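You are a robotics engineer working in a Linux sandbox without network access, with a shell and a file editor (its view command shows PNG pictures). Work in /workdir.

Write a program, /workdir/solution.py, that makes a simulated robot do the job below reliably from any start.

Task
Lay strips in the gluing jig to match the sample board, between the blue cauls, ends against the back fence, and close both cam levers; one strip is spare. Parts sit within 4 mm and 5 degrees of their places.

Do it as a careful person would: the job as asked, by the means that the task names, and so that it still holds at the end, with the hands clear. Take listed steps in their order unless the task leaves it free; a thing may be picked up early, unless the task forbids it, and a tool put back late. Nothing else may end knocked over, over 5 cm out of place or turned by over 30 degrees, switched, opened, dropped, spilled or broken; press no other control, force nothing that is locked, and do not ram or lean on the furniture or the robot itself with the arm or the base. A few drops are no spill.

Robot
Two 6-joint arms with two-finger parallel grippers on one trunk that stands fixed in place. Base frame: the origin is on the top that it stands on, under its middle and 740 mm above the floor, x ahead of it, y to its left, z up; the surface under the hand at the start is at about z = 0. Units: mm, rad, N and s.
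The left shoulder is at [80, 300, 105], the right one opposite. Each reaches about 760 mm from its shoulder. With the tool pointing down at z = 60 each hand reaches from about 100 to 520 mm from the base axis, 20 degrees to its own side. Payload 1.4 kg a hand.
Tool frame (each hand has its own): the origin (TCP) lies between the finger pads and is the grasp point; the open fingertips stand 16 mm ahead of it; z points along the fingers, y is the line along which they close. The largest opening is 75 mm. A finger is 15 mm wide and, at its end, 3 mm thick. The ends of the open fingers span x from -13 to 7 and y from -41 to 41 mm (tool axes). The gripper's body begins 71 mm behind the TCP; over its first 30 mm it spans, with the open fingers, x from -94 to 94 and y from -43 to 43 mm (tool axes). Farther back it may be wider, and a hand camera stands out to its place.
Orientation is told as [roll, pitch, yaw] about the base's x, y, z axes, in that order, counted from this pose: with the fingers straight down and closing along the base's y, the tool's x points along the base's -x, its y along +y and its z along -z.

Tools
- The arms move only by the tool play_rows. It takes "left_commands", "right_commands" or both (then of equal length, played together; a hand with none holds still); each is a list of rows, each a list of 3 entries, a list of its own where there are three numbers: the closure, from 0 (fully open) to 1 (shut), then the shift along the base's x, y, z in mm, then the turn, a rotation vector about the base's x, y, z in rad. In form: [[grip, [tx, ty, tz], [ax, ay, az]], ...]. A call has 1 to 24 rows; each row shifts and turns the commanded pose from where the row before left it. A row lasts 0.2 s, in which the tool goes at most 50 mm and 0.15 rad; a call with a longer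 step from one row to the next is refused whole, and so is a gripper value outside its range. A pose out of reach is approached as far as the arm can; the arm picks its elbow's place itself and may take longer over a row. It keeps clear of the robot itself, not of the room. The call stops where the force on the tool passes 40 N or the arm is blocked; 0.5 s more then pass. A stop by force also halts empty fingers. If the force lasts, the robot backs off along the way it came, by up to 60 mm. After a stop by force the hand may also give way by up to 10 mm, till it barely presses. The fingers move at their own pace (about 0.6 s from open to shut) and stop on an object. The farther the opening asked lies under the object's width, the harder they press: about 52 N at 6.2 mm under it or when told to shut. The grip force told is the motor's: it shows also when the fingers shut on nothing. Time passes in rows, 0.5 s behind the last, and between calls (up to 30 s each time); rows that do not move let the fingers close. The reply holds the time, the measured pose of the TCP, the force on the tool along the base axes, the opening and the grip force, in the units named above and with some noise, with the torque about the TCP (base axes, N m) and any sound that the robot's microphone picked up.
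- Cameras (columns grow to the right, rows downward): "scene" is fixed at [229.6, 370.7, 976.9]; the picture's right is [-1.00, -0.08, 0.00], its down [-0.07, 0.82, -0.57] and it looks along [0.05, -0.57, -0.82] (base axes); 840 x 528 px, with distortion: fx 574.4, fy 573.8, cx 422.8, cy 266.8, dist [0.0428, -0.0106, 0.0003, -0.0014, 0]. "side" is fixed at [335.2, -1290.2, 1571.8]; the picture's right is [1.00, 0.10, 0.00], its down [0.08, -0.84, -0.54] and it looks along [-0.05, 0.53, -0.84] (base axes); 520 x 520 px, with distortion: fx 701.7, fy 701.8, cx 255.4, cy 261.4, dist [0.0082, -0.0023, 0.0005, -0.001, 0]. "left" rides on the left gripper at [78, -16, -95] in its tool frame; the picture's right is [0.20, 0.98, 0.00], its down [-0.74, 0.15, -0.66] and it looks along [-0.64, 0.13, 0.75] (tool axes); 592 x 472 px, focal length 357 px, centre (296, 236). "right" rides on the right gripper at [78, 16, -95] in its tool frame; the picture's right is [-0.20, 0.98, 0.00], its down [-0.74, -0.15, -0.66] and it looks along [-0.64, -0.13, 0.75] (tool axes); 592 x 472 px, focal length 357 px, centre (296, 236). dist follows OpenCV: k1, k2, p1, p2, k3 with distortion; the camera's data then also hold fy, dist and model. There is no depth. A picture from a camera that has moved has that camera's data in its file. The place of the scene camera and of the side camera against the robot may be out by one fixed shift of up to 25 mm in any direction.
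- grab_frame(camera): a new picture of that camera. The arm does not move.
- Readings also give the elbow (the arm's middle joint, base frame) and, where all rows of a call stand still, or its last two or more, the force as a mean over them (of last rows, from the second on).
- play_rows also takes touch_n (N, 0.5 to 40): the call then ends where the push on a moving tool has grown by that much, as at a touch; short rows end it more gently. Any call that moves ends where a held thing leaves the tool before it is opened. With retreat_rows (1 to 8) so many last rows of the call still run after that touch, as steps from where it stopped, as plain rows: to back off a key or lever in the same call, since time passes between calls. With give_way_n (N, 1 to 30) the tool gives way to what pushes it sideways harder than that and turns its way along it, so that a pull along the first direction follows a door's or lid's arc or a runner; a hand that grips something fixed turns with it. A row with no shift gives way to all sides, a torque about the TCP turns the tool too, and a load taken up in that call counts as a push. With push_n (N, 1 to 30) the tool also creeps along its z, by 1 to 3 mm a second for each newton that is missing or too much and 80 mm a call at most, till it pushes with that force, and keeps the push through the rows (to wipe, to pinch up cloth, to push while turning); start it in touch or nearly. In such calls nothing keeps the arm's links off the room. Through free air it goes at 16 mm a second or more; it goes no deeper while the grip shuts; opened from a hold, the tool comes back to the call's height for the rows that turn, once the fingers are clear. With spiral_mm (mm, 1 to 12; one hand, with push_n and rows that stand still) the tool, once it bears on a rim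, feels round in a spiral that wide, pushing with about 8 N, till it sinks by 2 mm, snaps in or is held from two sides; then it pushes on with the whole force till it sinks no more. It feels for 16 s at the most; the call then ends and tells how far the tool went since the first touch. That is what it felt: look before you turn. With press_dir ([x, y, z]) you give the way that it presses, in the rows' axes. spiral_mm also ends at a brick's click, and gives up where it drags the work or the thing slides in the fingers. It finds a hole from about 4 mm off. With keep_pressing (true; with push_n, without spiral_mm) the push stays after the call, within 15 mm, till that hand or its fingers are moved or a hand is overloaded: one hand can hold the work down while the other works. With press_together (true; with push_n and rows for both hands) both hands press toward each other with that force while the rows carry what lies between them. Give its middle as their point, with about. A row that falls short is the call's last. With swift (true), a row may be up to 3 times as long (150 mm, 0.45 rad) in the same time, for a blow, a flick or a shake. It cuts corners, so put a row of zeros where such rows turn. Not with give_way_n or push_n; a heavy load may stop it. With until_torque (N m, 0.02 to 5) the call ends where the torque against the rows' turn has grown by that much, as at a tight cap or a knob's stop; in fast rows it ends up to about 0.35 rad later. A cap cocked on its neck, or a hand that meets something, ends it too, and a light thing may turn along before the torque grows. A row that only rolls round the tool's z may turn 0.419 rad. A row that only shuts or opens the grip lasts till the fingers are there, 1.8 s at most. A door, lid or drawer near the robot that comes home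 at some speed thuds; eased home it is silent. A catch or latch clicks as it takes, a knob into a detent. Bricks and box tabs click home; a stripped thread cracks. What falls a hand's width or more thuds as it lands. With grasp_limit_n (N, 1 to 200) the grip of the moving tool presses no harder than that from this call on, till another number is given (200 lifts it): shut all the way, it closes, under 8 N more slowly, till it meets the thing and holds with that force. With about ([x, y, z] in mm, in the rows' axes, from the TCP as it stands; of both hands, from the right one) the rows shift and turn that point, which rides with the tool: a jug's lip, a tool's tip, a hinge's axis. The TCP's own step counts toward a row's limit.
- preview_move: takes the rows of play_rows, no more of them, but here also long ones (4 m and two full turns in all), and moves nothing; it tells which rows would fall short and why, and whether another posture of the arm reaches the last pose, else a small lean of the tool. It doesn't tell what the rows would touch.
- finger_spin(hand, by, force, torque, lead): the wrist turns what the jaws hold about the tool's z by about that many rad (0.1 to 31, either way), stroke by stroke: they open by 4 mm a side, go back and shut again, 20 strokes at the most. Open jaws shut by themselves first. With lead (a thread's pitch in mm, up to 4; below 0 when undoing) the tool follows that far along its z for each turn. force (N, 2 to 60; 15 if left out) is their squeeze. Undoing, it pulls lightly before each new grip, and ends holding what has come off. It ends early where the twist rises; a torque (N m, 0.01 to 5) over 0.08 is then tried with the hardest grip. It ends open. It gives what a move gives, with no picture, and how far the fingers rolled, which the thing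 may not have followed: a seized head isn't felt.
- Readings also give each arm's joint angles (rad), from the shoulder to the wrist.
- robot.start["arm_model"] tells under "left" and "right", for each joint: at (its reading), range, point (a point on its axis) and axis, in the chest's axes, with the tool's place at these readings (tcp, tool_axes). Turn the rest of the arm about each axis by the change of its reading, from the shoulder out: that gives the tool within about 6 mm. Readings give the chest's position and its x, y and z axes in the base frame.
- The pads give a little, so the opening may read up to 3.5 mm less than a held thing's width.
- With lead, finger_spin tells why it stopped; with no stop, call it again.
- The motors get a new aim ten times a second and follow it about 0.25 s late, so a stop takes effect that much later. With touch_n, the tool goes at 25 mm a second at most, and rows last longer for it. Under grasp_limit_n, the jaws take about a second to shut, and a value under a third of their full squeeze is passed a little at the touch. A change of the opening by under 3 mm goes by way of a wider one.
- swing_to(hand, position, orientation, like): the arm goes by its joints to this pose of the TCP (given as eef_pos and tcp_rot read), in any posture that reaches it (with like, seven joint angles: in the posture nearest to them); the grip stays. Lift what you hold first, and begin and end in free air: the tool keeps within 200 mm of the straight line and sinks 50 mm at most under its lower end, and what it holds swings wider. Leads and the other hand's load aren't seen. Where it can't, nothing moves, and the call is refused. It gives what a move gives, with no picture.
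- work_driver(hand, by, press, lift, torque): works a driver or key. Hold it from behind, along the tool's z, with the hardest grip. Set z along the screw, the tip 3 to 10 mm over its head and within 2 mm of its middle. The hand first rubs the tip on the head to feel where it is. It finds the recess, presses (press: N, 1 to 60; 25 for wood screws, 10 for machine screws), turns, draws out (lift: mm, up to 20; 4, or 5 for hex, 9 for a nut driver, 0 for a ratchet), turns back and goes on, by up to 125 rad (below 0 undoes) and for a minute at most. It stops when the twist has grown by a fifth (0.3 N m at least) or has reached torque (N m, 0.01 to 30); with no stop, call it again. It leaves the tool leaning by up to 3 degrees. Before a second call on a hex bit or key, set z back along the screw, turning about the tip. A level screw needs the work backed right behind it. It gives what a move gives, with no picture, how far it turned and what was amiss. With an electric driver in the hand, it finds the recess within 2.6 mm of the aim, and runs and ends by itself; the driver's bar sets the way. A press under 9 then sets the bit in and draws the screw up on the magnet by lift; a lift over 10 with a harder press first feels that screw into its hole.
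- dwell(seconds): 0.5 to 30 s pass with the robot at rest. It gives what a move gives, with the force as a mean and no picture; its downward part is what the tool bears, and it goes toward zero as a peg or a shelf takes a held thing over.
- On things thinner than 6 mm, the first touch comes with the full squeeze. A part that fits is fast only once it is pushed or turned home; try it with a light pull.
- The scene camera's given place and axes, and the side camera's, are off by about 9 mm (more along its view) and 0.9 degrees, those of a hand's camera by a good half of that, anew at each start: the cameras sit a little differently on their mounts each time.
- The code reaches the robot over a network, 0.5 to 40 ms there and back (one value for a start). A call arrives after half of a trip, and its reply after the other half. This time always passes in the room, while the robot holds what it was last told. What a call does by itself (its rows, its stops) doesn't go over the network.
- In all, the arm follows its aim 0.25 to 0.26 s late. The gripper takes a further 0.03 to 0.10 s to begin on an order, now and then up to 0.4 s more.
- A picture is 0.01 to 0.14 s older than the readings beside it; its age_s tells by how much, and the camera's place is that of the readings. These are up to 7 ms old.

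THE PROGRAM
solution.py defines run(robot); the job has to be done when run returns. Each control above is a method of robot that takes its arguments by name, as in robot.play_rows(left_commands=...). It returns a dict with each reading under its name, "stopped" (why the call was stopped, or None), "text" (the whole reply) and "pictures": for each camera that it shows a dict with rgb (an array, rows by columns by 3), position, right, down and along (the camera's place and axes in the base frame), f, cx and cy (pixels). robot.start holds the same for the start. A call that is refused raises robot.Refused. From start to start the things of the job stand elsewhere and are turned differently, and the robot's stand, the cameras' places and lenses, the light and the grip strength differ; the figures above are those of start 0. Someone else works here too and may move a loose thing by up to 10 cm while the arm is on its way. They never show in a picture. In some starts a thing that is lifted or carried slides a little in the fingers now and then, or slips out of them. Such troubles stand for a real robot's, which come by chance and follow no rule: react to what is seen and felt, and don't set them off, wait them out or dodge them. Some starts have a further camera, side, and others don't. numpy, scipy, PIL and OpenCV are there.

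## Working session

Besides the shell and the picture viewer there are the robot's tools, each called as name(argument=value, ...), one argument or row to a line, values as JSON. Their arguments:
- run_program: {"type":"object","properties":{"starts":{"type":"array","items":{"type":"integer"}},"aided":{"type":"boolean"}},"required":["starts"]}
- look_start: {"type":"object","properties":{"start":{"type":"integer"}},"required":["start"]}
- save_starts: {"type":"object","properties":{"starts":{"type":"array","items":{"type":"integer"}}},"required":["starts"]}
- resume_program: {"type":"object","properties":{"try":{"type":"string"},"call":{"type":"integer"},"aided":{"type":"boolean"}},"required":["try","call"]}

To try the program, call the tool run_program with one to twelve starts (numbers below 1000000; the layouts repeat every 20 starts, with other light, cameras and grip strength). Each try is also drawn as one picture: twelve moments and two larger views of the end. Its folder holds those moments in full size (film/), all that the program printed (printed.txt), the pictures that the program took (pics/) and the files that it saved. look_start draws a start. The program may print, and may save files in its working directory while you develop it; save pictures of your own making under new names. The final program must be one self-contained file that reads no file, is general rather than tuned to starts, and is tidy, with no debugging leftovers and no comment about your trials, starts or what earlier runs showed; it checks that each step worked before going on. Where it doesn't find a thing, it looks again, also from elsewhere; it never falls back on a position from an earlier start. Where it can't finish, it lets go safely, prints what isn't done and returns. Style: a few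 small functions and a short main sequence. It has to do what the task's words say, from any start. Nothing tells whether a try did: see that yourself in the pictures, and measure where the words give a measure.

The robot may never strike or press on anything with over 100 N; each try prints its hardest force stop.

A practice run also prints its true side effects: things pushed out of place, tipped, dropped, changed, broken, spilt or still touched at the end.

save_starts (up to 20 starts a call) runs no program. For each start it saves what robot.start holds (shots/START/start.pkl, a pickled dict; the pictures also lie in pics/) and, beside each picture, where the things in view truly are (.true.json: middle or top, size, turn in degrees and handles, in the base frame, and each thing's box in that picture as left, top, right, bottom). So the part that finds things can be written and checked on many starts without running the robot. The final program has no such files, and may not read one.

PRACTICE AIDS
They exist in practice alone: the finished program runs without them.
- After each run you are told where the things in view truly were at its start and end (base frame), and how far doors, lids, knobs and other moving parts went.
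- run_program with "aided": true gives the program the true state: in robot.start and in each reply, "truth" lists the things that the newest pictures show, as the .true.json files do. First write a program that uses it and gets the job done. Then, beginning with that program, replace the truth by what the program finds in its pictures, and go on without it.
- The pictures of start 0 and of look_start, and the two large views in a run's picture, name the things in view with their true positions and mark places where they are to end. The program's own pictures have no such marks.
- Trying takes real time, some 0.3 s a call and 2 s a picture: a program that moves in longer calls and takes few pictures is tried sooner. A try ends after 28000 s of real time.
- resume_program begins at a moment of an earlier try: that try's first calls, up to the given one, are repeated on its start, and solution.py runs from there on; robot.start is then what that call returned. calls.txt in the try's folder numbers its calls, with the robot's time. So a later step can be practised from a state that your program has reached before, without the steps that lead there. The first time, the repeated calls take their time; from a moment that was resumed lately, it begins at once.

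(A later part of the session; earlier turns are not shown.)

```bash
    bench.look(arm, at=arm.held.loosen((3, .4, 1.5), (.7, 2, .4)))


def pick(bench, arm, part, goal):
    bench.use(arm)
    grasp(bench, arm, part, goal)
    arm.move(shifted(backed(arm.pose(), 20), z=35))
    check_hold(bench, arm)


def lower(bench, arm, goal):
    """Bring the held part to just above a goal, checking twice how it sits in the fingers."""
    part = arm.held
    bench.travel(arm, shifted(goal, z=50) @ inv(part.pose))
    check_hold(bench, arm)
    arm.move(shifted(goal, z=42) @ inv(part.pose), within=3)
    arm.move(shifted(goal, z=5) @ inv(part.pose), within=2)
    check_hold(bench, arm)


def let_go(arm, level):
    """Open just enough to leave the held part where it stands, and draw the fingers out."""
    part, arm.held = arm.held, None
    part.lay_level(level)
    arm.grip(part.width + 7)
    arm.move(shifted(arm.pose(), z=48))


def free_spots(bench, part):
    """Free places on the table that both arms reach, the best first."""
    obstacles, spots = Solids([body for body in [bench.posts] + bench.bodies() if body is not part]), []
    for x, y, yaw in product(range(120, 481, 20), range(-280, 281, 20), range(0, 360, 15)):
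        spot = flat(x, y, yaw * DEG, part.height / 2)
        away = [norm(spot[:3, 3] - arm.base) for arm in bench.arms]
        if 180 < min(away) and max(away) < 520:
            room = obstacles.clearance(carry(spot, AXIS * 1.1)) - part.width / 2
            spots += [(sum(np.maximum(away, 380)) / 30 - min(room, 35) / 3, len(spots), spot)] * int(room > 10)
    return [spot for *_, spot in sorted(spots)]


def set_aside(bench, arm):
    """Put the held part down on the table, where the main arm can take it up."""
    part, main = arm.held, bench.arms[0]
    obstacles, points = bench.obstacles(arm, part, -9), hand_points(part.width + 7)
    for spot in free_spots(bench, part):
        pose = spot @ inv(part.pose)
        if obstacles.clearance(carry(pose, points)) > 4 and bench.strain(arm, [pose]) < 2 \
                and plan_grasp(bench, main, Part(part.name, spot), None)[0] < 9:
            lower(bench, arm, spot)
            arm.move(shifted(spot, z=-1) @ inv(part.pose), step=10)
            return let_go(arm, 0)
    raise Unfinished(f"there is no free place for the {part.name}")


def hand_over(bench, giver, goal):
    """Pass a part that lay on its side to the other hand, which takes it by its proper sides."""
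    part, taker = giver.held, bench.other(giver)
    way = np.sign(taker.base[1])
    if taker not in bench.calibrated:
        bench.use(taker)
    bench.use(giver)
    meetings = [[frame([x, 0, 165], turn([way * 45 * DEG, 0, 0])) @ inv(part.pose)] for x in (330, 290, 370)]
    bench.travel(giver, *bench.easiest(giver, meetings))
    check_hold(bench, giver)
    upright = Part(part.name, part.world(), on_side=True, askew=True).unsettle(4)
    upright.turn_frame([-way * 90 * DEG, 0, 0])
    bench.parts[bench.parts.index(part)], bench.working = upright, None
    try:
        grasp(bench, taker, upright, goal)
    except Setback:
        bench.parts = [other for other in bench.parts if other is not upright] + [part]
        taker.move(backed(taker.pose(), 50))
        raise
    giver.held = None
    giver.grip(part.width + 25)
    giver.move(backed(giver.pose(), 60))
    bench.use(taker)
    check_hold(bench, taker)


def fingertips(pose, place, lean=0.0, roll=0.0):
    """The tool's pose that puts the shut fingertips at a place in some frame."""
    return backed(pose @ hand_pose(place, 0, lean * DEG, roll * DEG), FINGERTIP)


def drag(bench, arm, part, shift):
    """Press the shut fingers on a part's top and drag it by a shift."""
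    tips = [[fingertips(flat(0, 0, heading(part.pose) + flip), [0, 0, part.height / 2], lean)]
            for lean in (0, -10, -20, 15) for flip in (0, np.pi)]
    place = frame(part.pose[:3, 3])
    tip = inv(place) @ bench.easiest(arm, [[place @ pose] for pose, in tips])[0]
    arm.opening = 0
    bench.travel(arm, shifted(place @ tip, z=35))
    bench.look(arm, also=[part.unsettle(1)] if part.seated else [])
    arm.move(shifted(frame(part.pose[:3, 3]) @ tip, z=6), within=2)
    arm.move(shifted(arm.pose(), z=-7))
    arm.shove([0, 0, -8])
    gone = 0
    for _ in range(int(norm(shift) / 6) + 5):
        if gone < norm(shift):
            gone += arm.shove(6 * shift / norm(shift))
    arm.move(shifted(arm.pose(), z=45))


def work_free(bench, part):
    """Drag a part that no grasp reaches toward where there is most room."""
    arm = min(bench.arms, key=lambda arm: norm(part.pose[:3, 3] - arm.base))
    obstacles = Solids([body for body in [bench.posts] + bench.bodies() if body is not part])
    shifts = [carry(flat(0, 0, heading(part.pose) + k * 45 * DEG), [35, 0, 0]) for k in range(8)]
    axis = carry(part.pose, AXIS * 1.1 + [0, 0, 2])

    def merit(shift):
        room = [min(obstacles.clearance(axis + shift * share), part.width / 2 + 14) for share in (.3, .6, 1)]
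        return sum(room) - max(400, norm(part.pose[:3, 3] + shift - arm.base)) / 3

    shift = max(shifts, key=merit)
    bench.use(arm)
    drag(bench, arm, part, shift)
    part.pose = frame(shift) @ part.pose
    bench.lose(part)
    hunt(bench, arm, bench.lost.pop())


def fetch(bench, slot, laid):
    """Take up a part of the kind that a slot needs: a stray one first, else the handiest."""
    main, helper = bench.arms
    for _ in look_around(bench, slot):
        parts = [part for part in bench.parts if part.name == slot.name and part not in laid]
        parts = [part for part in parts if part.askew or part.pose[2, 3] > part.height / 2 + 5] or parts
        plans = []
        for part in parts:
            for arm in (helper, main) if part.on_side else (main, helper):
                direct, goal = (arm is main) != part.on_side, slot.pose if arm is main and not part.on_side else None
                if direct or min((plan[0] for plan in plans), default=np.inf) > 9:
                    plans.append((plan_grasp(bench, arm, part, goal)[0] + 9 * (not direct), arm, part, goal))
        cost, arm, part, goal = min(plans, key=lambda plan: plan[0], default=[None] * 4)
        if part:
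            part.seated = False
            return pick(bench, arm, part, goal) if cost < np.inf else work_free(bench, part)
    raise Unfinished(f"no {slot.name} was found")


# ---------------------------------------------------------------- filling the jig

def make_slots(jig, names):
    """Where each part is to lie, from the side fence on, and how wide a gap the fingers need beside it."""
    slots, y, beside = [], SIDE_FENCE, 28
    for name in ["caul", *names, "caul"]:
        _, width, height = KINDS[name]
        slots.append(Part(name, jig.pose @ flat(BACK_FENCE - LENGTH / 2, y - width / 2, 0, BED + height / 2)))
        slots[-1].gap = 10 if height > beside + 14 else 13 + (beside - height + 18) / 4
        y, beside = y - width, height
    return slots


def offset(part, slot):
    """How far a part lies from a slot: along it, across it, and in degrees."""
    local = inv(slot.pose) @ part.world()
    return np.array([*local[:2, 3], (heading(local) / DEG + 90) % 180 - 90])


def laid_parts(bench, slots):
    """The parts that lie in or just beside their slots, from the side fence on."""
    laid = []
    for slot in slots:
        fitting = [part for part in bench.parts if part.name == slot.name and part not in laid
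                   and not (part.parent or part.askew or part.on_side)
                   and np.all(abs(offset(part, slot) + [12, 15, 0]) < [26, 21, 10])]
        if not fitting:
            break
        laid.append(max(fitting, key=lambda part: offset(part, slot)[1]))
    return laid


def lay(bench, arm, slot):
    """Lower the held part beside its slot, slide it against the back fence and let go."""
    part = arm.held
    bench.use(arm)
    lower(bench, arm, slot.pose @ flat(-12, -slot.gap))
    arm.move(slot.pose @ flat(4, -slot.gap) @ inv(part.pose), step=8)
    gone = 0
    for _ in range(6):
        last, gone = gone, arm.shove(5 * slot.pose[:3, 0])
        if _ and last + gone < 3.5 and offset(part, slot)[0] > -4:
            break
    let_go(arm, BED)
    part.pose = slot.pose @ flat(0, offset(part, slot)[1])
    arm.grip(0)
    bench.look(arm, at=part)


def push_sideways(bench, arm, part, slot):
    """Push a laid part against its neighbour with the tips of the shut fingers."""
    short, side, skew = offset(part, slot)
    roll, wide = 15 * (part.width < part.height), part.width / 2 + 3
    way = [(side - 9, part.height + 14), (side - 9, part.height + 8), (side - 8, 5), (2, 5), (-6, 6), (-9, 60)]
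    poses = bench.easiest(arm, [[fingertips(slot.pose, [min(short, 0) - 5, y - wide, z - part.height / 2], lean, roll)
                                 for y, z in way] for lean in (0, -10, -20)])
    arm.opening = 0
    bench.travel(arm, poses[0])
    arm.move(poses[1], within=2.5)
    arm.move(poses[2], within=2.5)
    arm.move(poses[3], step=8)
    arm.shove(5 * slot.pose[:3, 1])
    arm.move(poses[4])
    arm.move(poses[5])


def inspect(bench, arm, part, slot):
    """Look across the jig at a part that should now sit in its slot, so that the ends of all show well."""
    part.pose, part.doubt, part.seated, arm.opening = slot.pose, np.zeros((6, 6)), False, 0
    others = [other.loosen((2, 0, 0)) for other in bench.parts if other.seated]
    views = [[slot.pose @ flat(0, 0, yaw * DEG) @ hand_pose([-25, 0, 85])] for yaw in (90, -90)]
    bench.travel(arm, *bench.easiest(arm, views))
    bench.look(arm, at=part.unsettle(2), also=others)
    part.seated = abs(offset(part, slot)[1]) < 4 and abs(offset(part, slot)[2]) < 2


def seat_step(bench, arm, laid, slots):
    """Push or drag one laid part that isn't home yet; true if there is none."""
    for part, slot in zip(laid, slots):
        if part.seated:
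            part.pose = slot.pose @ flat(min(offset(part, slot)[0], 0), 0)
        short = -offset(part, slot)[0]
        if part.nudges < 5 and (short > 2.5 or not part.seated):
            part.nudges += 1
            bench.use(arm)
            if part.seated:
                drag(bench, arm, part, (short + 3) * slot.pose[:3, 0])
            else:
                push_sideways(bench, arm, part, slot)
            inspect(bench, arm, part, slot)
            return False
    return True


def fill_step(bench, slots):
    """Do the next thing that filling the jig needs; true once all slots are right."""
    main, laid = bench.arms[0], laid_parts(bench, slots)
    holder = next((arm for arm in bench.arms if arm.held), None)
    if holder:
        slot = slots[len(laid)]
        if holder.held.on_side:
            hand_over(bench, holder, None if holder is main else slot.pose)
        elif holder is main and holder.held.name == slot.name:
            lay(bench, main, slot)
        else:
            set_aside(bench, holder)
    elif seat_step(bench, main, laid, slots):
        if len(laid) == len(slots):
            return True
        knocked = [lever for lever in bench.levers if lever_angle(lever) < LEVER_OPEN - 20 * DEG]
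        swing_step(bench, knocked[0], LEVER_OPEN) if knocked else fetch(bench, slots[len(laid)], laid)
    return False


# ---------------------------------------------------------------- the levers

def lever_angle(lever):
    return (heading(lever.pose) + 1.5 * np.pi) % (2 * np.pi) - 1.5 * np.pi


def swing_step(bench, lever, goal):
    """Swing a lever to an angle by its handle; true once it is seen there."""
    arm, pivot = bench.arms[0], bench.jig.pose @ frame(lever.pose[:3, 3])
    bench.use(arm)
    arm.opening = 75
    view = look_over(bench, arm, pivot @ flat(-25, -25, 0, 50))
    seen, angle = read_lever(view, view.outline.bodies, lever), lever_angle(lever)
    if seen and abs(angle - goal) < 5 * DEG:
        return True
    angles = np.linspace(angle, goal + 9 * DEG * np.sign(goal - (LEVER_OPEN + LEVER_SHUT) / 2), 9)
    arc = bench.easiest(arm, [[pivot @ flat(0, 0, at) @ hand_pose([LEVER_LENGTH, 0, 76], yaw * DEG) for at in angles]
                              for yaw in (130, 100, 160, 70, 40)])
    arm.opening = 45
    bench.travel(arm, shifted(arc[0], z=45))
    bench.look(arm, also=[lever.loosen(degrees=(0, 0, 2))])
    arm.move(shifted(arc[0], z=26), within=3)
    arm.move(arc[0], within=3)
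    if arm.grip(0) > 12:
        lever.pose = flat(*lever.pose[:2, 3], goal)
        arm.follow([arm.solve(pose)[0] for pose in arc[1:]], step=8)
        arm.sync()
    arm.grip(45)
    arm.move(shifted(arm.pose(), z=45))
    return False


# ---------------------------------------------------------------- the job

def recover(bench):
    """After a setback, let go of what isn't to be carried, lift the hands, and look for a part that slipped."""
    for arm in bench.arms:
        slipped = arm.held if arm.held and arm.grip(0) < arm.held.width - 4 else None
        if slipped:
            bench.lose(slipped)
            arm.held = None
        elif not arm.held and arm.opening == 0 and arm.read("width") > 8:
            arm.grip(arm.read("width") + 20)
        if arm.pose()[2, 3] < 90:
            arm.move(backed(arm.pose(), 50))
        if slipped:
            bench.use(arm)
            hunt(bench, arm, bench.lost[-1])


def keep_at(bench, step, what, tries):
    """Repeat a step till it says that nothing is left to do."""
    troubled = False
    for _ in range(tries):
        try:
            if troubled:
                recover(bench)
            troubled = False
            if step():
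                return
        except Setback as trouble:
            print("setback:", trouble)
            troubled = True
    raise Unfinished(what)


def set_up(bench):
    """Find the jig, make the arm nearer to it the main one, and tie that arm's camera to the jig."""
    for arm in bench.arms:
        arm.sync()
    seen = next(filter(None, (find_jig(bench.fixed_view(name)) for name in bench.fixed_cameras)), None)
    if seen is None:
        raise Unfinished("the jig wasn't found")
    jig, *levers = make_jig(flat(*seen[0].pose[:2, 3], heading(seen[0].pose)))
    bench.jig, bench.levers, bench.sample = jig, levers, make_sample(jig)
    bench.arms.sort(key=lambda arm: norm(carry(jig.pose, [52, 130, 0]) - arm.base))
    main = bench.working = bench.arms[0]
    bench.park(bench.other(main))
    bench.travel(main, jig.pose @ hand_pose([10, 130, 130], lean=5 * DEG))
    bench.calibrate(main)
    bench.look(main, also=[jig.loosen((16, 16, 0), (0, 0, 1))])


def sample_views(bench):
    yield from filter(None, map(bench.survey, bench.fixed_cameras))
    for y in (161, 100, 220):
        bench.travel(bench.arms[0], bench.jig.pose @ hand_pose([190, y, 250], lean=35 * DEG))
        yield bench.look(bench.arms[0])


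def study_sample(bench):
    """The strips of the sample board, read from as many places as it takes to be sure."""
    votes = Counter()
    for view in sample_views(bench):
        margin, names = read_sample(view, bench.sample[1])
        votes[tuple(names)] += margin
        if 2 * max(votes.values()) - sum(votes.values()) > 60:
            break
    return max(votes, key=votes.get)


def run(robot):
    bench = Bench(robot)
    try:
        set_up(bench)
        slots = make_slots(bench.jig, study_sample(bench))
        keep_at(bench, lambda: fill_step(bench, slots), "the jig isn't filled", 70)
        for lever in bench.levers:
            keep_at(bench, lambda: swing_step(bench, lever, LEVER_SHUT), "a lever isn't shut", 5)
        bench.park(bench.arms[0])
        print("done")
    except Unfinished as reason:
        print("not done:", reason)
EOF
python3 - <<'EOF'
s=open('/workdir/dev/harness.py').read()
s=s.replace("b.fixtures[0].pose","b.jig.pose").replace("not b.fixtures","not b.jig")
s=s.replace("""    for nm in ('push_sideways','drag_lengthways'):""","""    wrap(M,'drag',lambda b,a,p,sh:a.side+' '+where(b,cur(p))+str(np.round(sh)))
    for nm in ('push_sideways',):""").replace("('lay','shut_step','recover','bring_near')","('lay','swing_step','recover','set_aside','hand_over','hunt','work_free')")
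s=s.replace("""    def pr(*a)""","""    fs=M.find_stray
    def find_stray(v,b,l):
        p=fs(v,b,l); log('STRAY',p and (where(b,cur(p)),p.on_side,np.round(p.pose[2,:3],2).tolist(),np.round(p.dbg,2).tolist()))
        if p: cv2.imwrite(f'o{H.k:03}s.jpg',draw(v,b+[p]),[1,88])
        return p
    M.find_stray=find_stray
    pg=M.approach
    def approach(b,a,p,g):
        H.cur=p; r=pg(b,a,p,g); l=inv(p.pose)@r; v=H.view
        log('GRASP back %.0f lean %.0f roll %.0f open %.0f j3 %.0f'%(-l[0,3],np.arcsin(l[0,2])/DEG,np.arcsin(l[1,2])/DEG,a.opening-p.width,a.solve(r)[0][2]/DEG),p.name,'cover',np.round([cover(v,v.outline.bodies,p,[c])[0] for c in range(6)],2).tolist(),round(v.outline.support(p)[1],2)); return r
    M.approach=approach
    def pr(*a)""")
s=s.replace("H.k+=1\n","H.k+=1; H.view=v\n")
s=s.replace("""(f" tilt{t['tilt']}" if t.get('tilt',0)>1 else ''))""","""(f" tilt{t['tilt']}/{np.arccos(min(1,abs(p.world()[2,1 if p.on_side else 2])))/DEG:.0f}" if t.get('tilt',0)>1 or p.askew or p.on_side else ''))""")
open('/workdir/dev/harness.py','w').write(s)
EOF
python3 build.py; grep -n "fixtures\|depth_in\|overlap(" main.py; python3 -m pyflakes main.py 2>&1 | head
cat > t11.py <<'EOF'
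from t10 import *
ORDER=['wide walnut','maple','padauk','maple','cherry','maple','padauk','maple','wide walnut']
def bench_for(i,B,P):
    class R: start=pickle.load(open(f'/workdir/shots/{i}/start.pkl','rb'))
    b=Bench(R); b.jig,b.levers,b.sample=B[0],B[1:3],B[3:]; U=[]
    for p in P:
        if all(norm(p.pose[:2,3]-u.pose[:2,3])>5 for u in U): U.append(p)
    b.parts=U; b.arms.sort(key=lambda arm: norm(carry(B[0].pose,[52,130,0])-arm.base))
    for o in b.arms:
        br=35*DEG*np.sign(o.base[1]); q=o.solve(flat(*o.base[:2],br)@hand_pose([200,0,170],0,5*DEG))[0]; o.joints=lambda q=q:q
    return b
if __name__=='__main__':
  for i,camn,v,B,P in views():
    if camn!='scene': continue
    b=bench_for(i,B,P); a,o=b.arms; t=time.time(); out=[]
    for s in make_slots(B[0],ORDER):
        C=[p for p in b.parts if p.name==s.name]; c=[plan_grasp(b,a,p,s.pose)[0] for p in C]; p=C[np.argmin(c)]
        out.append(f"{min(c):.0f}")
        if min(c)>9:
            def d(arm,g):
                c,gr=plan_grasp(b,arm,p,g)
                if gr is None: return 'inf'
                return f"{c:.0f}(b{-gr[1][0,3]:.0f} l{np.arcsin(gr[1][0,2])/DEG:.0f} r{np.arcsin(gr[1][1,2])/DEG:.0f} j{arm.solve(p.pose@flat(0,0,gr[0])@gr[1])[0][2]/DEG:.0f})"
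            out[-1]=f"[{p.name[:4]}{p.pose[:2,3].round().astype(int).tolist()} {d(a,s.pose)} {d(o,None)}]"
        b.parts.remove(p)
    print(i,*out,f'{time.time()-t:.0f}s')
EOF
python3 t11.py
```

```text
1512 lines
572:    fixtures = [index for index, body in enumerate(bodies) if body.name in ("stand", "sample", "fingers")]
576:        known = cv2.dilate(((colours == colour) | np.isin(owner, fixtures)).astype(np.uint8), np.ones((2, 2)))
python3.13: No module named pyflakes
0 0 1 0 1 1 0 [mapl[584, -38] 9(b40 l10 r-20 j45) 12(b-60 l-10 r-20 j43)] 2 [mapl[603, -562] 9(b-0 l-10 r-20 j44) inf] 1 3 22s
1 0 1 0 1 1 4 8 4 [mapl[512, 104] 10(b40 l18 r-19 j44) 2(b-0 l0 r0 j55)] 2 4 20s
2 2 1 1 1 4 0 7 8 [mapl[572, 262] inf 4(b-0 l10 r10 j57)] 6 3 19s
3 1 1 2 2 2 1 8 8 [mapl[601, 123] inf 7(b-0 l-18 r-10 j50)] 4 3 15s
4 0 1 1 1 2 0 6 4 [mapl[547, 153] 20(b40 l26 r-27 j36) 4(b-0 l0 r10 j58)] 2 3 16s
5 0 1 1 1 1 7 3 6 [mapl[558, 53] 10(b-0 l0 r-30 j47) 5(b20 l26 r0 j51)] 2 4 10s
6 0 1 0 3 1 0 5 3 [mapl[634, -22] 16(b40 l26 r27 j46) 14(b-40 l0 r30 j44)] 1 6 14s
7 0 1 1 2 1 2 3 3 8 1 2 9s
8 0 1 0 0 1 5 5 3 7 2 4 19s
9 1 1 1 1 2 0 5 4 8 3 2 28s
10 1 1 1 3 1 0 [mapl[618, -522] 9(b40 l26 r9 j46) inf] 3 [mapl[604, 97] inf 7(b80 l26 r0 j48)] 2 2 19s
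11 0 1 0 1 1 0 5 3 [mapl[486, 110] 9(b-20 l-18 r10 j50) 2(b-0 l10 r0 j60)] 1 2 25s
12 1 1 1 3 1 0 3 [pada[566, 51] 11(b20 l26 r-18 j44) 8(b-0 l10 r20 j52)] 8 2 2 26s
13 1 1 1 2 2 0 4 3 [mapl[589, 29] 11(b40 l26 r-18 j50) 11(b-0 l0 r-30 j64)] 2 3 20s
14 0 0 0 1 2 0 3 2 6 1 4 15s
15 1 1 0 1 1 0 2 2 5 2 1 11s
16 0 0 0 1 1 0 5 3 [mapl[625, 508] 11(b-0 l0 r-30 j59) inf] 2 [caul[554, -104] 13(b40 l18 r28 j44) 4(b-0 l-18 r0 j56)] 16s
17 0 0 0 2 0 1 8 4 [mapl[561, -49] 11(b-0 l0 r-30 j57) 4(b40 l26 r0 j48)] 2 5 19s
18 0 1 0 4 1 0 5 8 [mapl[500, -107] 11(b40 l26 r9 j39) 1(b-0 l10 r0 j52)] 2 7 31s
19 0 1 0 4 1 0 [mapl[601, 20] 9(b40 l26 r9 j43) 14(b-20 l10 r-29 j39)] 4 [mapl[622, 541] 11(b-0 l10 r-29 j48) inf] 1 9 24s
```

```bash
cd /workdir/dev && ls -la && wc -l see.py models.py arm.py bench.py skills.py harness.py && cat see.py
```

```text
total 21868
drwxr-xr-x 3 agent agent     4096 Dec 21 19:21 .
drwxr-xr-x 9 agent agent     4096 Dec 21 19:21 ..
-rw-r--r-- 1 agent agent      560 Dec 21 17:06 F.pkl
-rw-r--r-- 1 agent agent      792 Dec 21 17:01 P.pkl
drwxr-xr-x 2 agent agent     4096 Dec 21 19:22 __pycache__
-rw-r--r-- 1 agent agent    10114 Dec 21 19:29 arm.py
-rw-r--r-- 1 agent agent     1665 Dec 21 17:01 arm1.py
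-rw-r--r-- 1 agent agent     4266 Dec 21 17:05 ba.py
-rw-r--r-- 1 agent agent     8996 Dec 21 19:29 bench.py
-rw-r--r-- 1 agent agent      539 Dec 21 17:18 build.py
-rw-r--r-- 1 agent agent      810 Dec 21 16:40 cal1.py
-rw-r--r-- 1 agent agent      872 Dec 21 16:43 cal2.py
-rw-r--r-- 1 agent agent     1965 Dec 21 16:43 cal3.py
-rw-r--r-- 1 agent agent      802 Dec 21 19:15 calls.py
-rw-r--r-- 1 agent agent     2873 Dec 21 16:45 col1.py
-rw-r--r-- 1 agent agent     1719 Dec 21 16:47 col2.py
-rw-r--r-- 1 agent agent 21819812 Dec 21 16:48 coldata.pkl
-rw-r--r-- 1 agent agent     1425 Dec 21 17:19 e1.py
-rw-r--r-- 1 agent agent     2740 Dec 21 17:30 e2.py
-rw-r--r-- 1 agent agent     1174 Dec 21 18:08 e3.py
-rw-r--r-- 1 agent agent     1331 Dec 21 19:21 e4.py
-rw-r--r-- 1 agent agent     1776 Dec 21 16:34 exp.py
-rw-r--r-- 1 agent agent     3241 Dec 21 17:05 fing.py
-rw-r--r-- 1 agent agent     5693 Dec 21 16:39 fit0.py
-rw-r--r-- 1 agent agent      893 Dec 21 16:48 fr1.py
-rw-r--r-- 1 agent agent     6241 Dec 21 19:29 harness.py
-rw-r--r-- 1 agent agent    13653 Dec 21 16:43 hcams.pkl
-rw-r--r-- 1 agent agent    13653 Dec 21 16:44 hcams2.pkl
-rw-r--r-- 1 agent agent    13653 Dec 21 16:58 hcams3.pkl
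-rw-r--r-- 1 agent agent    13687 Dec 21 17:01 hcams4.pkl
-rw-r--r-- 1 agent agent     1618 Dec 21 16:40 jig0.py
-rw-r--r-- 1 agent agent     1692 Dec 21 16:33 kin.py
-rw-r--r-- 1 agent agent    72781 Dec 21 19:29 main.py
-rw-r--r-- 1 agent agent    15429 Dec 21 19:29 models.py
-rw-r--r-- 1 agent agent      634 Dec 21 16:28 mont.py
-rw-r--r-- 1 agent agent     1292 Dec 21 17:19 rec.py
-rw-r--r-- 1 agent agent   161466 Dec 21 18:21 reg.pkl
-rw-r--r-- 1 agent agent     3362 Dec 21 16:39 scams.pkl
-rw-r--r-- 1 agent agent    16208 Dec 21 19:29 see.py
-rw-r--r-- 1 agent agent    22034 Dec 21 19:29 skills.py
-rw-r--r-- 1 agent agent     3414 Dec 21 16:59 t1.py
-rw-r--r-- 1 agent agent     1635 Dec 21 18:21 t10.py
-rw-r--r-- 1 agent agent     1428 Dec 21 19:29 t11.py
-rw-r--r-- 1 agent agent      566 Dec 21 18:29 t12.py
-rw-r--r-- 1 agent agent      264 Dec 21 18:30 t13.py
-rw-r--r-- 1 agent agent     2143 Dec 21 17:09 t2.py
-rw-r--r-- 1 agent agent      837 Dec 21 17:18 t3.py
-rw-r--r-- 1 agent agent      945 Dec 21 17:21 t4.py
-rw-r--r-- 1 agent agent      719 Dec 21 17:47 t5.py
-rw-r--r-- 1 agent agent      531 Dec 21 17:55 t6.py
-rw-r--r-- 1 agent agent     1505 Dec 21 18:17 t7.py
-rw-r--r-- 1 agent agent      729 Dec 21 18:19 t8.py
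-rw-r--r-- 1 agent agent      940 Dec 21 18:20 t9.py
-rw-r--r-- 1 agent agent      717 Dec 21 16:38 vis0.py
  336 see.py
  297 models.py
  192 arm.py
  187 bench.py
  500 skills.py
  103 harness.py
 1615 total
from collections import Counter
from functools import cache
from itertools import product

import cv2
import numpy as np
from scipy.spatial import ConvexHull
from scipy.spatial.transform import Rotation

DEG = np.pi / 180

# Colour classes. Each look of a class (lit, shaded, glaring) is a mean and a spread of
# (log R/G, log G/B, log brightness), counted from the colour of the table.
TABLE, PLATE, PALE, BROWN, RED, BLUE, DARK = range(7)
LOOKS = [
    (TABLE, (0, 0, 0), (.04, .055, .25)), (TABLE, (0, .08, -.8), (.055, .1, .45)),
    (PLATE, (.08, -.06, .7), (.035, .045, .3)), (PLATE, (.11, -.02, .1), (.035, .06, .3)),
    (PALE, (.16, .11, .7), (.05, .08, .27)), (PALE, (.24, .26, .15), (.055, .13, .38)),
    (BROWN, (.48, .38, -.15), (.08, .14, .3)), (BROWN, (.48, .62, -1), (.11, .2, .38)),
    (BROWN, (.28, .03, .2), (.08, .08, .3)),
    (RED, (1, .5, -.7), (.14, .28, .5)), (RED, (.6, 0, .1), (.2, .1, .3)),
    (BLUE, (-.7, -.55, -.4), (.33, .13, .55)), (BLUE, (-.18, -.35, .4), (.14, .1, .3)),
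    (DARK, (.08, -.1, -1), (.08, .11, .45)),
]


def turn(vector):
    return cv2.Rodrigues(np.asarray(vector, float))[0]


def turn_of(matrix):
    return Rotation.from_matrix(matrix[:3, :3]).as_rotvec()


def frame(place, axes=np.eye(3)):
    pose = np.eye(4)
    pose[:3, :3], pose[:3, 3] = axes, place
    return pose


def flat(x, y, yaw=0.0, z=0.0):
    return frame([x, y, z], turn([0, 0, yaw]))


def twist(six):
    return frame(six[:3], turn(six[3:]))


def carry(pose, points):
    return np.asarray(points) @ pose[:3, :3].T + pose[:3, 3]


def heading(pose):
    return np.arctan2(pose[1, 0], pose[0, 0])


inv = np.linalg.inv
norm = np.linalg.norm


class Shape:
    """A convex solid: its face planes and closely spaced points on its edges."""

    def __init__(self, colour, corners):
        self.colour, self.corners = colour, np.array(corners, float)
        hull = ConvexHull(self.corners)
        self.planes = np.unique(hull.equations.round(5), axis=0)
        edges = []
        for i, others in enumerate(hull.neighbors):
            for k, j in enumerate(others):
                one, two = hull.equations[i, :3], hull.equations[j, :3]
                if i < j and one @ two < .9999:
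                    a, b = self.corners[np.delete(hull.simplices[i], k)]
                    n = int(norm(b - a) / 1.5) + 1
                    at = a + np.outer((np.arange(n) + .5) / n, b - a)
                    rest = np.r_[(b - a) / norm(b - a), one, two, norm(b - a) / n]
                    edges.append(np.c_[at, np.tile(rest, (n, 1))])
        self.edges = np.vstack(edges)


def box(colour, xs, ys, zs):
    return Shape(colour, [(x, y, z) for x in xs for y in ys for z in zs])


def drum(colour, x, y, radius, zs):
    return Shape(colour, [(x + radius * np.cos(a), y + radius * np.sin(a), z)
                          for a in np.arange(24) * 15 * DEG for z in zs])


class Body:
    """A rigid thing, placed against its parent, with the covariance of that place."""

    def __init__(self, name, shapes, pose, parent=None):
        self.name, self.shapes, self.pose, self.parent = name, shapes, pose, parent
        self.doubt = np.zeros((6, 6))

    def loosen(self, mm=(0, 0, 0), degrees=(0, 0, 0)):
        self.doubt = self.doubt + np.diag(np.r_[mm, np.multiply(degrees, DEG)] ** 2)
        return self

    def world(self):
        return self.pose if self.parent is None else self.parent.world() @ self.pose

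    def rides_on(self, other):
        return self is other or (self.parent is not None and self.parent.rides_on(other))


class Solids:
    """Bodies frozen where they are now, to measure distances to."""

    def __init__(self, bodies):
        planes = [shape.planes @ inv(body.world()) for body in bodies for shape in body.shapes]
        self.planes, self.starts = np.vstack(planes), np.cumsum([0, *map(len, planes[:-1])])

    def clearance(self, points):
        return np.maximum.reduceat(self.planes[:, :3] @ points.T + self.planes[:, 3:], self.starts).min()


class View:
    """One picture, freed of distortion, with the body that stands for its camera."""

    def __init__(self, picture, camera):
        rgb, self.f, self.camera = picture["rgb"], picture["f"], camera
        self.centre = np.array([picture["cx"], picture["cy"]]) - .5
        if "dist" in picture:
            ideal = np.array([[self.f, 0, self.centre[0]], [0, self.f, self.centre[1]], [0, 0, 1]])
            real = ideal.copy()
            real[1, 1] = picture["fy"]
            rgb = cv2.undistort(rgb, real, np.array(picture["dist"], float), None, ideal)
        self.rgb = cv2.GaussianBlur(rgb.astype(np.float32), (0, 0), .6)
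        self.size = np.array(rgb.shape[1::-1])
        r, g, b = cv2.split(np.log(self.rgb + 12))
        self.raw_tone = cv2.merge([r - g, g - b, (r + g + b) / 3])

    def project(self, points):
        """Pixels of points in the base frame; far outside the picture if behind the camera."""
        seen = carry(inv(self.camera.world()), points)
        depth = seen[..., 2:]
        return np.where(depth > 5, self.f * seen[..., :2] / np.maximum(depth, 5) + self.centre, -1e4)

    def inside(self, pixels, border=4):
        return np.all((pixels > border) & (pixels < self.size - 1 - border), axis=-1)

    def rays(self, pixels):
        return np.c_[(pixels - self.centre) / self.f, np.ones(len(pixels))] @ self.camera.world()[:3, :3].T

    def cast(self, pixels, bodies):
        """What each pixel shows: its depth, the body's index (-1 for the table) and the colour."""
        eye, rays = self.camera.world()[:3, 3], self.rays(pixels)
        depth = -eye[2] / np.minimum(rays[:, 2], -1e-3)
        owner, colour = np.full(len(rays), -1), np.full(len(rays), TABLE)
        for index, body in enumerate(bodies):
            pose = body.world()
            for shape in body.shapes:
                corners = self.project(carry(pose, shape.corners))
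                near = np.arange(len(rays))
                if corners.max() < -9e3:
                    continue
                if corners.min() > -9e3:
                    near = near[np.all((pixels >= corners.min(0)) & (pixels <= corners.max(0)), 1)]
                slope = rays[near] @ pose[:3, :3] @ shape.planes[:, :3].T + 1e-12
                meet = -(shape.planes @ inv(pose) @ np.r_[eye, 1]) / slope
                enter = np.where(slope < 0, meet, 0).max(1)
                hit = (enter > 0) & (enter < np.where(slope > 0, meet, 1e9).min(1)) & (enter < depth[near])
                depth[near[hit]], owner[near[hit]], colour[near[hit]] = enter[hit], index, shape.colour
        return depth, owner, colour

    def classify(self, bodies):
        """Balance the picture on table and jig plate, and give each pixel its class odds."""
        pixels = np.mgrid[4:self.size[0] - 4:8, 4:self.size[1] - 4:8].reshape(2, -1).T
        depth, _, colour = self.cast(pixels, bodies)
        ground = self.camera.world()[:3, 3] + self.rays(pixels) * depth[:, None]
        tone = self.raw_tone[pixels[:, 1], pixels[:, 0]]
        usable = (abs(ground[:, 0] - 350) < 300) & (abs(ground[:, 1]) < 750)
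        table = usable & (colour == TABLE) & (abs(tone[:, 0] + .04) < .14) & (abs(tone[:, 1] - .08) < .2)
        table &= (tone[:, 2] > 3.8) & (tone[:, 2] < 5.3)
        plate = (colour == PLATE) & (abs(tone[:, 0]) < .2) & (abs(tone[:, 1]) < .2) & (tone[:, 2] > 4.6)
        votes = np.r_[tone[table], tone[plate] - LOOKS[2][1], np.tile([-.04, .09, 4.55], (20, 1))]
        self.tone = self.raw_tone - np.median(votes, 0).astype(np.float32)
        odds = np.zeros((DARK + 1, *self.tone.shape[:2]), np.float32)
        for colour, mean, spread in LOOKS:
            off = cv2.transform(self.tone, np.c_[np.diag(1 / np.array(spread)), -np.divide(mean, spread)])
            np.maximum(odds[colour], (1 + cv2.transform(off * off, np.full((1, 3), 1 / 8))) ** -5, out=odds[colour])
        self.odds = odds / (odds.sum(0) + .004)

    def tone_at(self, points):
        """The middle tone of the picture at these points of the base frame."""
        pixels = self.project(points)
        x, y = pixels[self.inside(pixels)].round().astype(int).T
        return np.median(self.tone[y, x], 0) if len(x) else np.zeros(3)

    def odds_at(self, colours, pixels, odds=None):
        x, y = (np.clip(pixels[..., i] + .5, 0, self.size[i] - 1).astype(int) for i in (0, 1))
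        return (self.odds if odds is None else odds)[colours, y, x]


class Outline:
    """The edge points of the bodies that a view should show, and the colours on their two sides."""

    def __init__(self, view, bodies, spacing=5.0):
        eye, rows = view.camera.world()[:3, 3], []
        for index, body in enumerate(bodies):
            pose = body.world()
            edges = np.vstack([shape.edges for shape in body.shapes])
            sight = carry(inv(pose), eye) - edges[:, :3]
            one, two = (np.sum(edges[:, k:k + 3] * sight, 1) > 0 for k in (6, 9))
            sharp = np.sum(edges[:, 6:9] * edges[:, 9:12], 1) < .5
            edges = edges[(one != two) | (one & two & sharp)]
            points = carry(pose, edges[:, :3])
            pixels = view.project(points)
            step = view.project(points + edges[:, 3:6] @ pose[:3, :3].T * edges[:, 12:]) - pixels
            length = norm(step, axis=1) * view.inside(pixels)
            keep = np.diff(np.cumsum(np.minimum(length, spacing)) // spacing, prepend=0) > 0
            rows.append(np.c_[points, pixels, step[:, ::-1] * [-1, 1] / (length[:, None] + 1e-9),
                              np.full(len(points), index)][keep])
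        rows = np.vstack(rows)
        depth = carry(inv(view.camera.world()), rows[:, :3])[:, 2]
        sides = [view.cast(rows[:, 3:5] + k * rows[:, 5:7], bodies) for k in (-2, 2)]
        shown = view.cast(rows[:, 3:5], bodies)[0] > depth - 1.5
        shown &= (sides[0][1] == rows[:, 7]) | (sides[1][1] == rows[:, 7])
        shown &= (sides[0][2] != DARK) | (sides[1][2] != DARK)
        rows = rows[shown]
        self.points, self.pixels, self.normals = rows[:, :3], rows[:, 3:5], rows[:, 5:7]
        self.owner = rows[:, 7].astype(int)
        self.colours = [side[2][shown] for side in sides]
        self.view, self.bodies, self.found = view, bodies, np.zeros(len(rows))

    def support(self, *bodies, where=True):
        """How many edge points of these bodies are in view, and the share of them that a fit found."""
        found = self.found[np.isin(self.owner, [self.bodies.index(body) for body in bodies]) & where]
        return len(found), found.sum() / max(len(found), 1)

    def merit(self, body):
        count, share = self.support(body)
        return count * (share - .5)

    def motion(self, mover):
        """How the pixels move with a small twist of the mover: points by 2 by 6."""
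        sign = np.array([body.rides_on(mover) for body in self.bodies])[self.owner] * 1.0
        sign -= self.view.camera.rides_on(mover)
        pose, camera = mover.world(), self.view.camera.world()
        axes = pose[:3, :3].T
        spin = np.cross(axes, (self.points - pose[:3, 3])[:, None])
        moves = np.concatenate([np.broadcast_to(axes, spin.shape), spin], 1) @ camera[:3, :3]
        seen = carry(inv(camera), self.points)[:, None]
        shift = (moves[..., :2] - seen[..., :2] / seen[..., 2:] * moves[..., 2:]) * self.view.f / seen[..., 2:]
        return shift.transpose(0, 2, 1) * sign[:, None, None]

    def edges_near(self, reach):
        """Offsets along each normal, and how well an edge of the expected colours shows there."""
        offsets = np.arange(-reach - 1, reach + 1.1, .5)
        line = self.pixels[:, None] + offsets[:, None] * self.normals[:, None]
        along = self.normals[:, None, ::-1] * [1.3, -1.3]
        profile = sum(cv2.remap(self.view.rgb, (line + k * along).astype(np.float32), None, cv2.INTER_LINEAR,
                                borderMode=cv2.BORDER_REPLICATE) for k in (-1, 0, 1)) / 3
        step = profile[:, 3:] - profile[:, :-3]
        grey = step.mean(2, keepdims=True)
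        size = np.sqrt(grey[..., 0] ** 2 + 3 * np.sum((step - grey) ** 2, 2))
        before, size, after = size[:, :-2], size[:, 1:-1], size[:, 2:]
        peak = (size > before) & (size >= after)
        offsets = offsets[2:-3] + .25 + peak * .25 * (after - before) / np.maximum(2 * size - before - after, 1e-6)
        level = profile[:, 2:-3].mean(2) + 25
        merit = peak * np.clip((size / level - .035) / .12, 0, 1)
        line = self.pixels[:, None] + offsets[..., None] * self.normals[:, None]
        for k, colours in zip((-2.5, 2.5), self.colours):
            merit = merit * (.25 + .75 * np.sqrt(self.view.odds_at(colours[:, None], line + k * self.normals[:, None])))
        return offsets, merit


def climb(merit, start):
    """The best of ever closer random tries; merit(tries, stage) is weighed against a unit normal about zero."""
    rng = np.random.default_rng(0)
    mean, spread, best = start, 1.4 * np.eye(len(start)), start
    for stage, count in enumerate((1500, 500, 400, 300, 300)):
        tries = np.r_[[best], mean + rng.normal(size=(count, len(start))) @ spread.T]
        elite = tries[np.argsort(.5 * np.sum(tries ** 2, 1) - merit(tries, stage))[:25]]
        best, mean = elite[0], (elite[0] + elite.mean(0)) / 2
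        spread = np.linalg.cholesky(np.cov(elite.T) * 1.5 + 1e-4 * np.eye(len(start)))
    return best


def match_colours(outline, motion, start):
    """The step of one mover that best lays the outline's colours on the picture's."""
    use = np.flatnonzero((outline.colours[0] != outline.colours[1]) & (np.abs(motion).sum((1, 2)) > 0))
    use = use[::len(use) // 400 + 1]

    def merit(tries, stage):
        at = outline.pixels[use] + np.einsum("nik,tk->tni", motion[use], tries - start, optimize=True)
        one, two = (outline.view.odds_at(colours[use], at + way * max(6 - stage, 2.5) * outline.normals[use])
                    for way, colours in zip((-1, 1), outline.colours))
        return (one + two + 2 * one * two).sum(1) * 20 / max(len(use), 60)

    return climb(merit, start) if len(use) > 7 else start


def fit(view, bodies, movers):
    """Move the movers, within their doubt, till the bodies' edges lie on the picture's; give the outline."""
    roots = []
    for mover in movers:
        size, axes = np.linalg.eigh(mover.doubt)
        roots.append(axes[:, size > 1e-9] * np.sqrt(size[size > 1e-9]))
    spans = np.split(np.arange(sum(root.shape[1] for root in roots)), np.cumsum([r.shape[1] for r in roots])[:-1])
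    starts, state = [mover.pose for mover in movers], np.zeros(spans[-1][-1] + 1)

    def settle():
        for mover, start, root, span in zip(movers, starts, roots, spans):
            mover.pose = start @ twist(root @ state[span])
        return Outline(view, bodies)

    outline = settle()
    for mover, root, span in zip(movers, roots, spans):
        motion = outline.motion(mover) @ root
        if np.abs(motion).max(initial=0) > 3:
            state[span] = match_colours(outline, motion, state[span])
            outline = settle()
    for widths in ((4, 3, 3, 2), (2, 2, 1.5, 1), (1, 1, .8)):
        outline = settle()
        if len(outline.owner) < 5:
            return outline
        slope = np.hstack([np.einsum("ni,nik->nk", outline.normals, outline.motion(mover) @ root)
                           for mover, root in zip(movers, roots)])
        offsets, merit = outline.edges_near(3 * widths[0])
        base = state.copy()
        for width in widths:
            miss = offsets - (slope @ (state - base))[:, None]
            weight = merit * np.exp(-.5 * (miss / width) ** 2)
            total = weight.sum(1)
            outline.found = total / (total + .1)
            miss = (weight * miss).sum(1) / (total + 1e-9)
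            weighted = slope.T * outline.found / (2 + width ** 2)
            firmness = weighted @ slope + np.eye(len(state))
            state += np.linalg.solve(firmness, weighted @ miss - state)
    for mover, start, root, span in zip(movers, starts, roots, spans):
        mover.pose = start @ twist(root @ state[span])
        mover.doubt = root @ inv(firmness)[np.ix_(span, span)] @ root.T
    return outline
```

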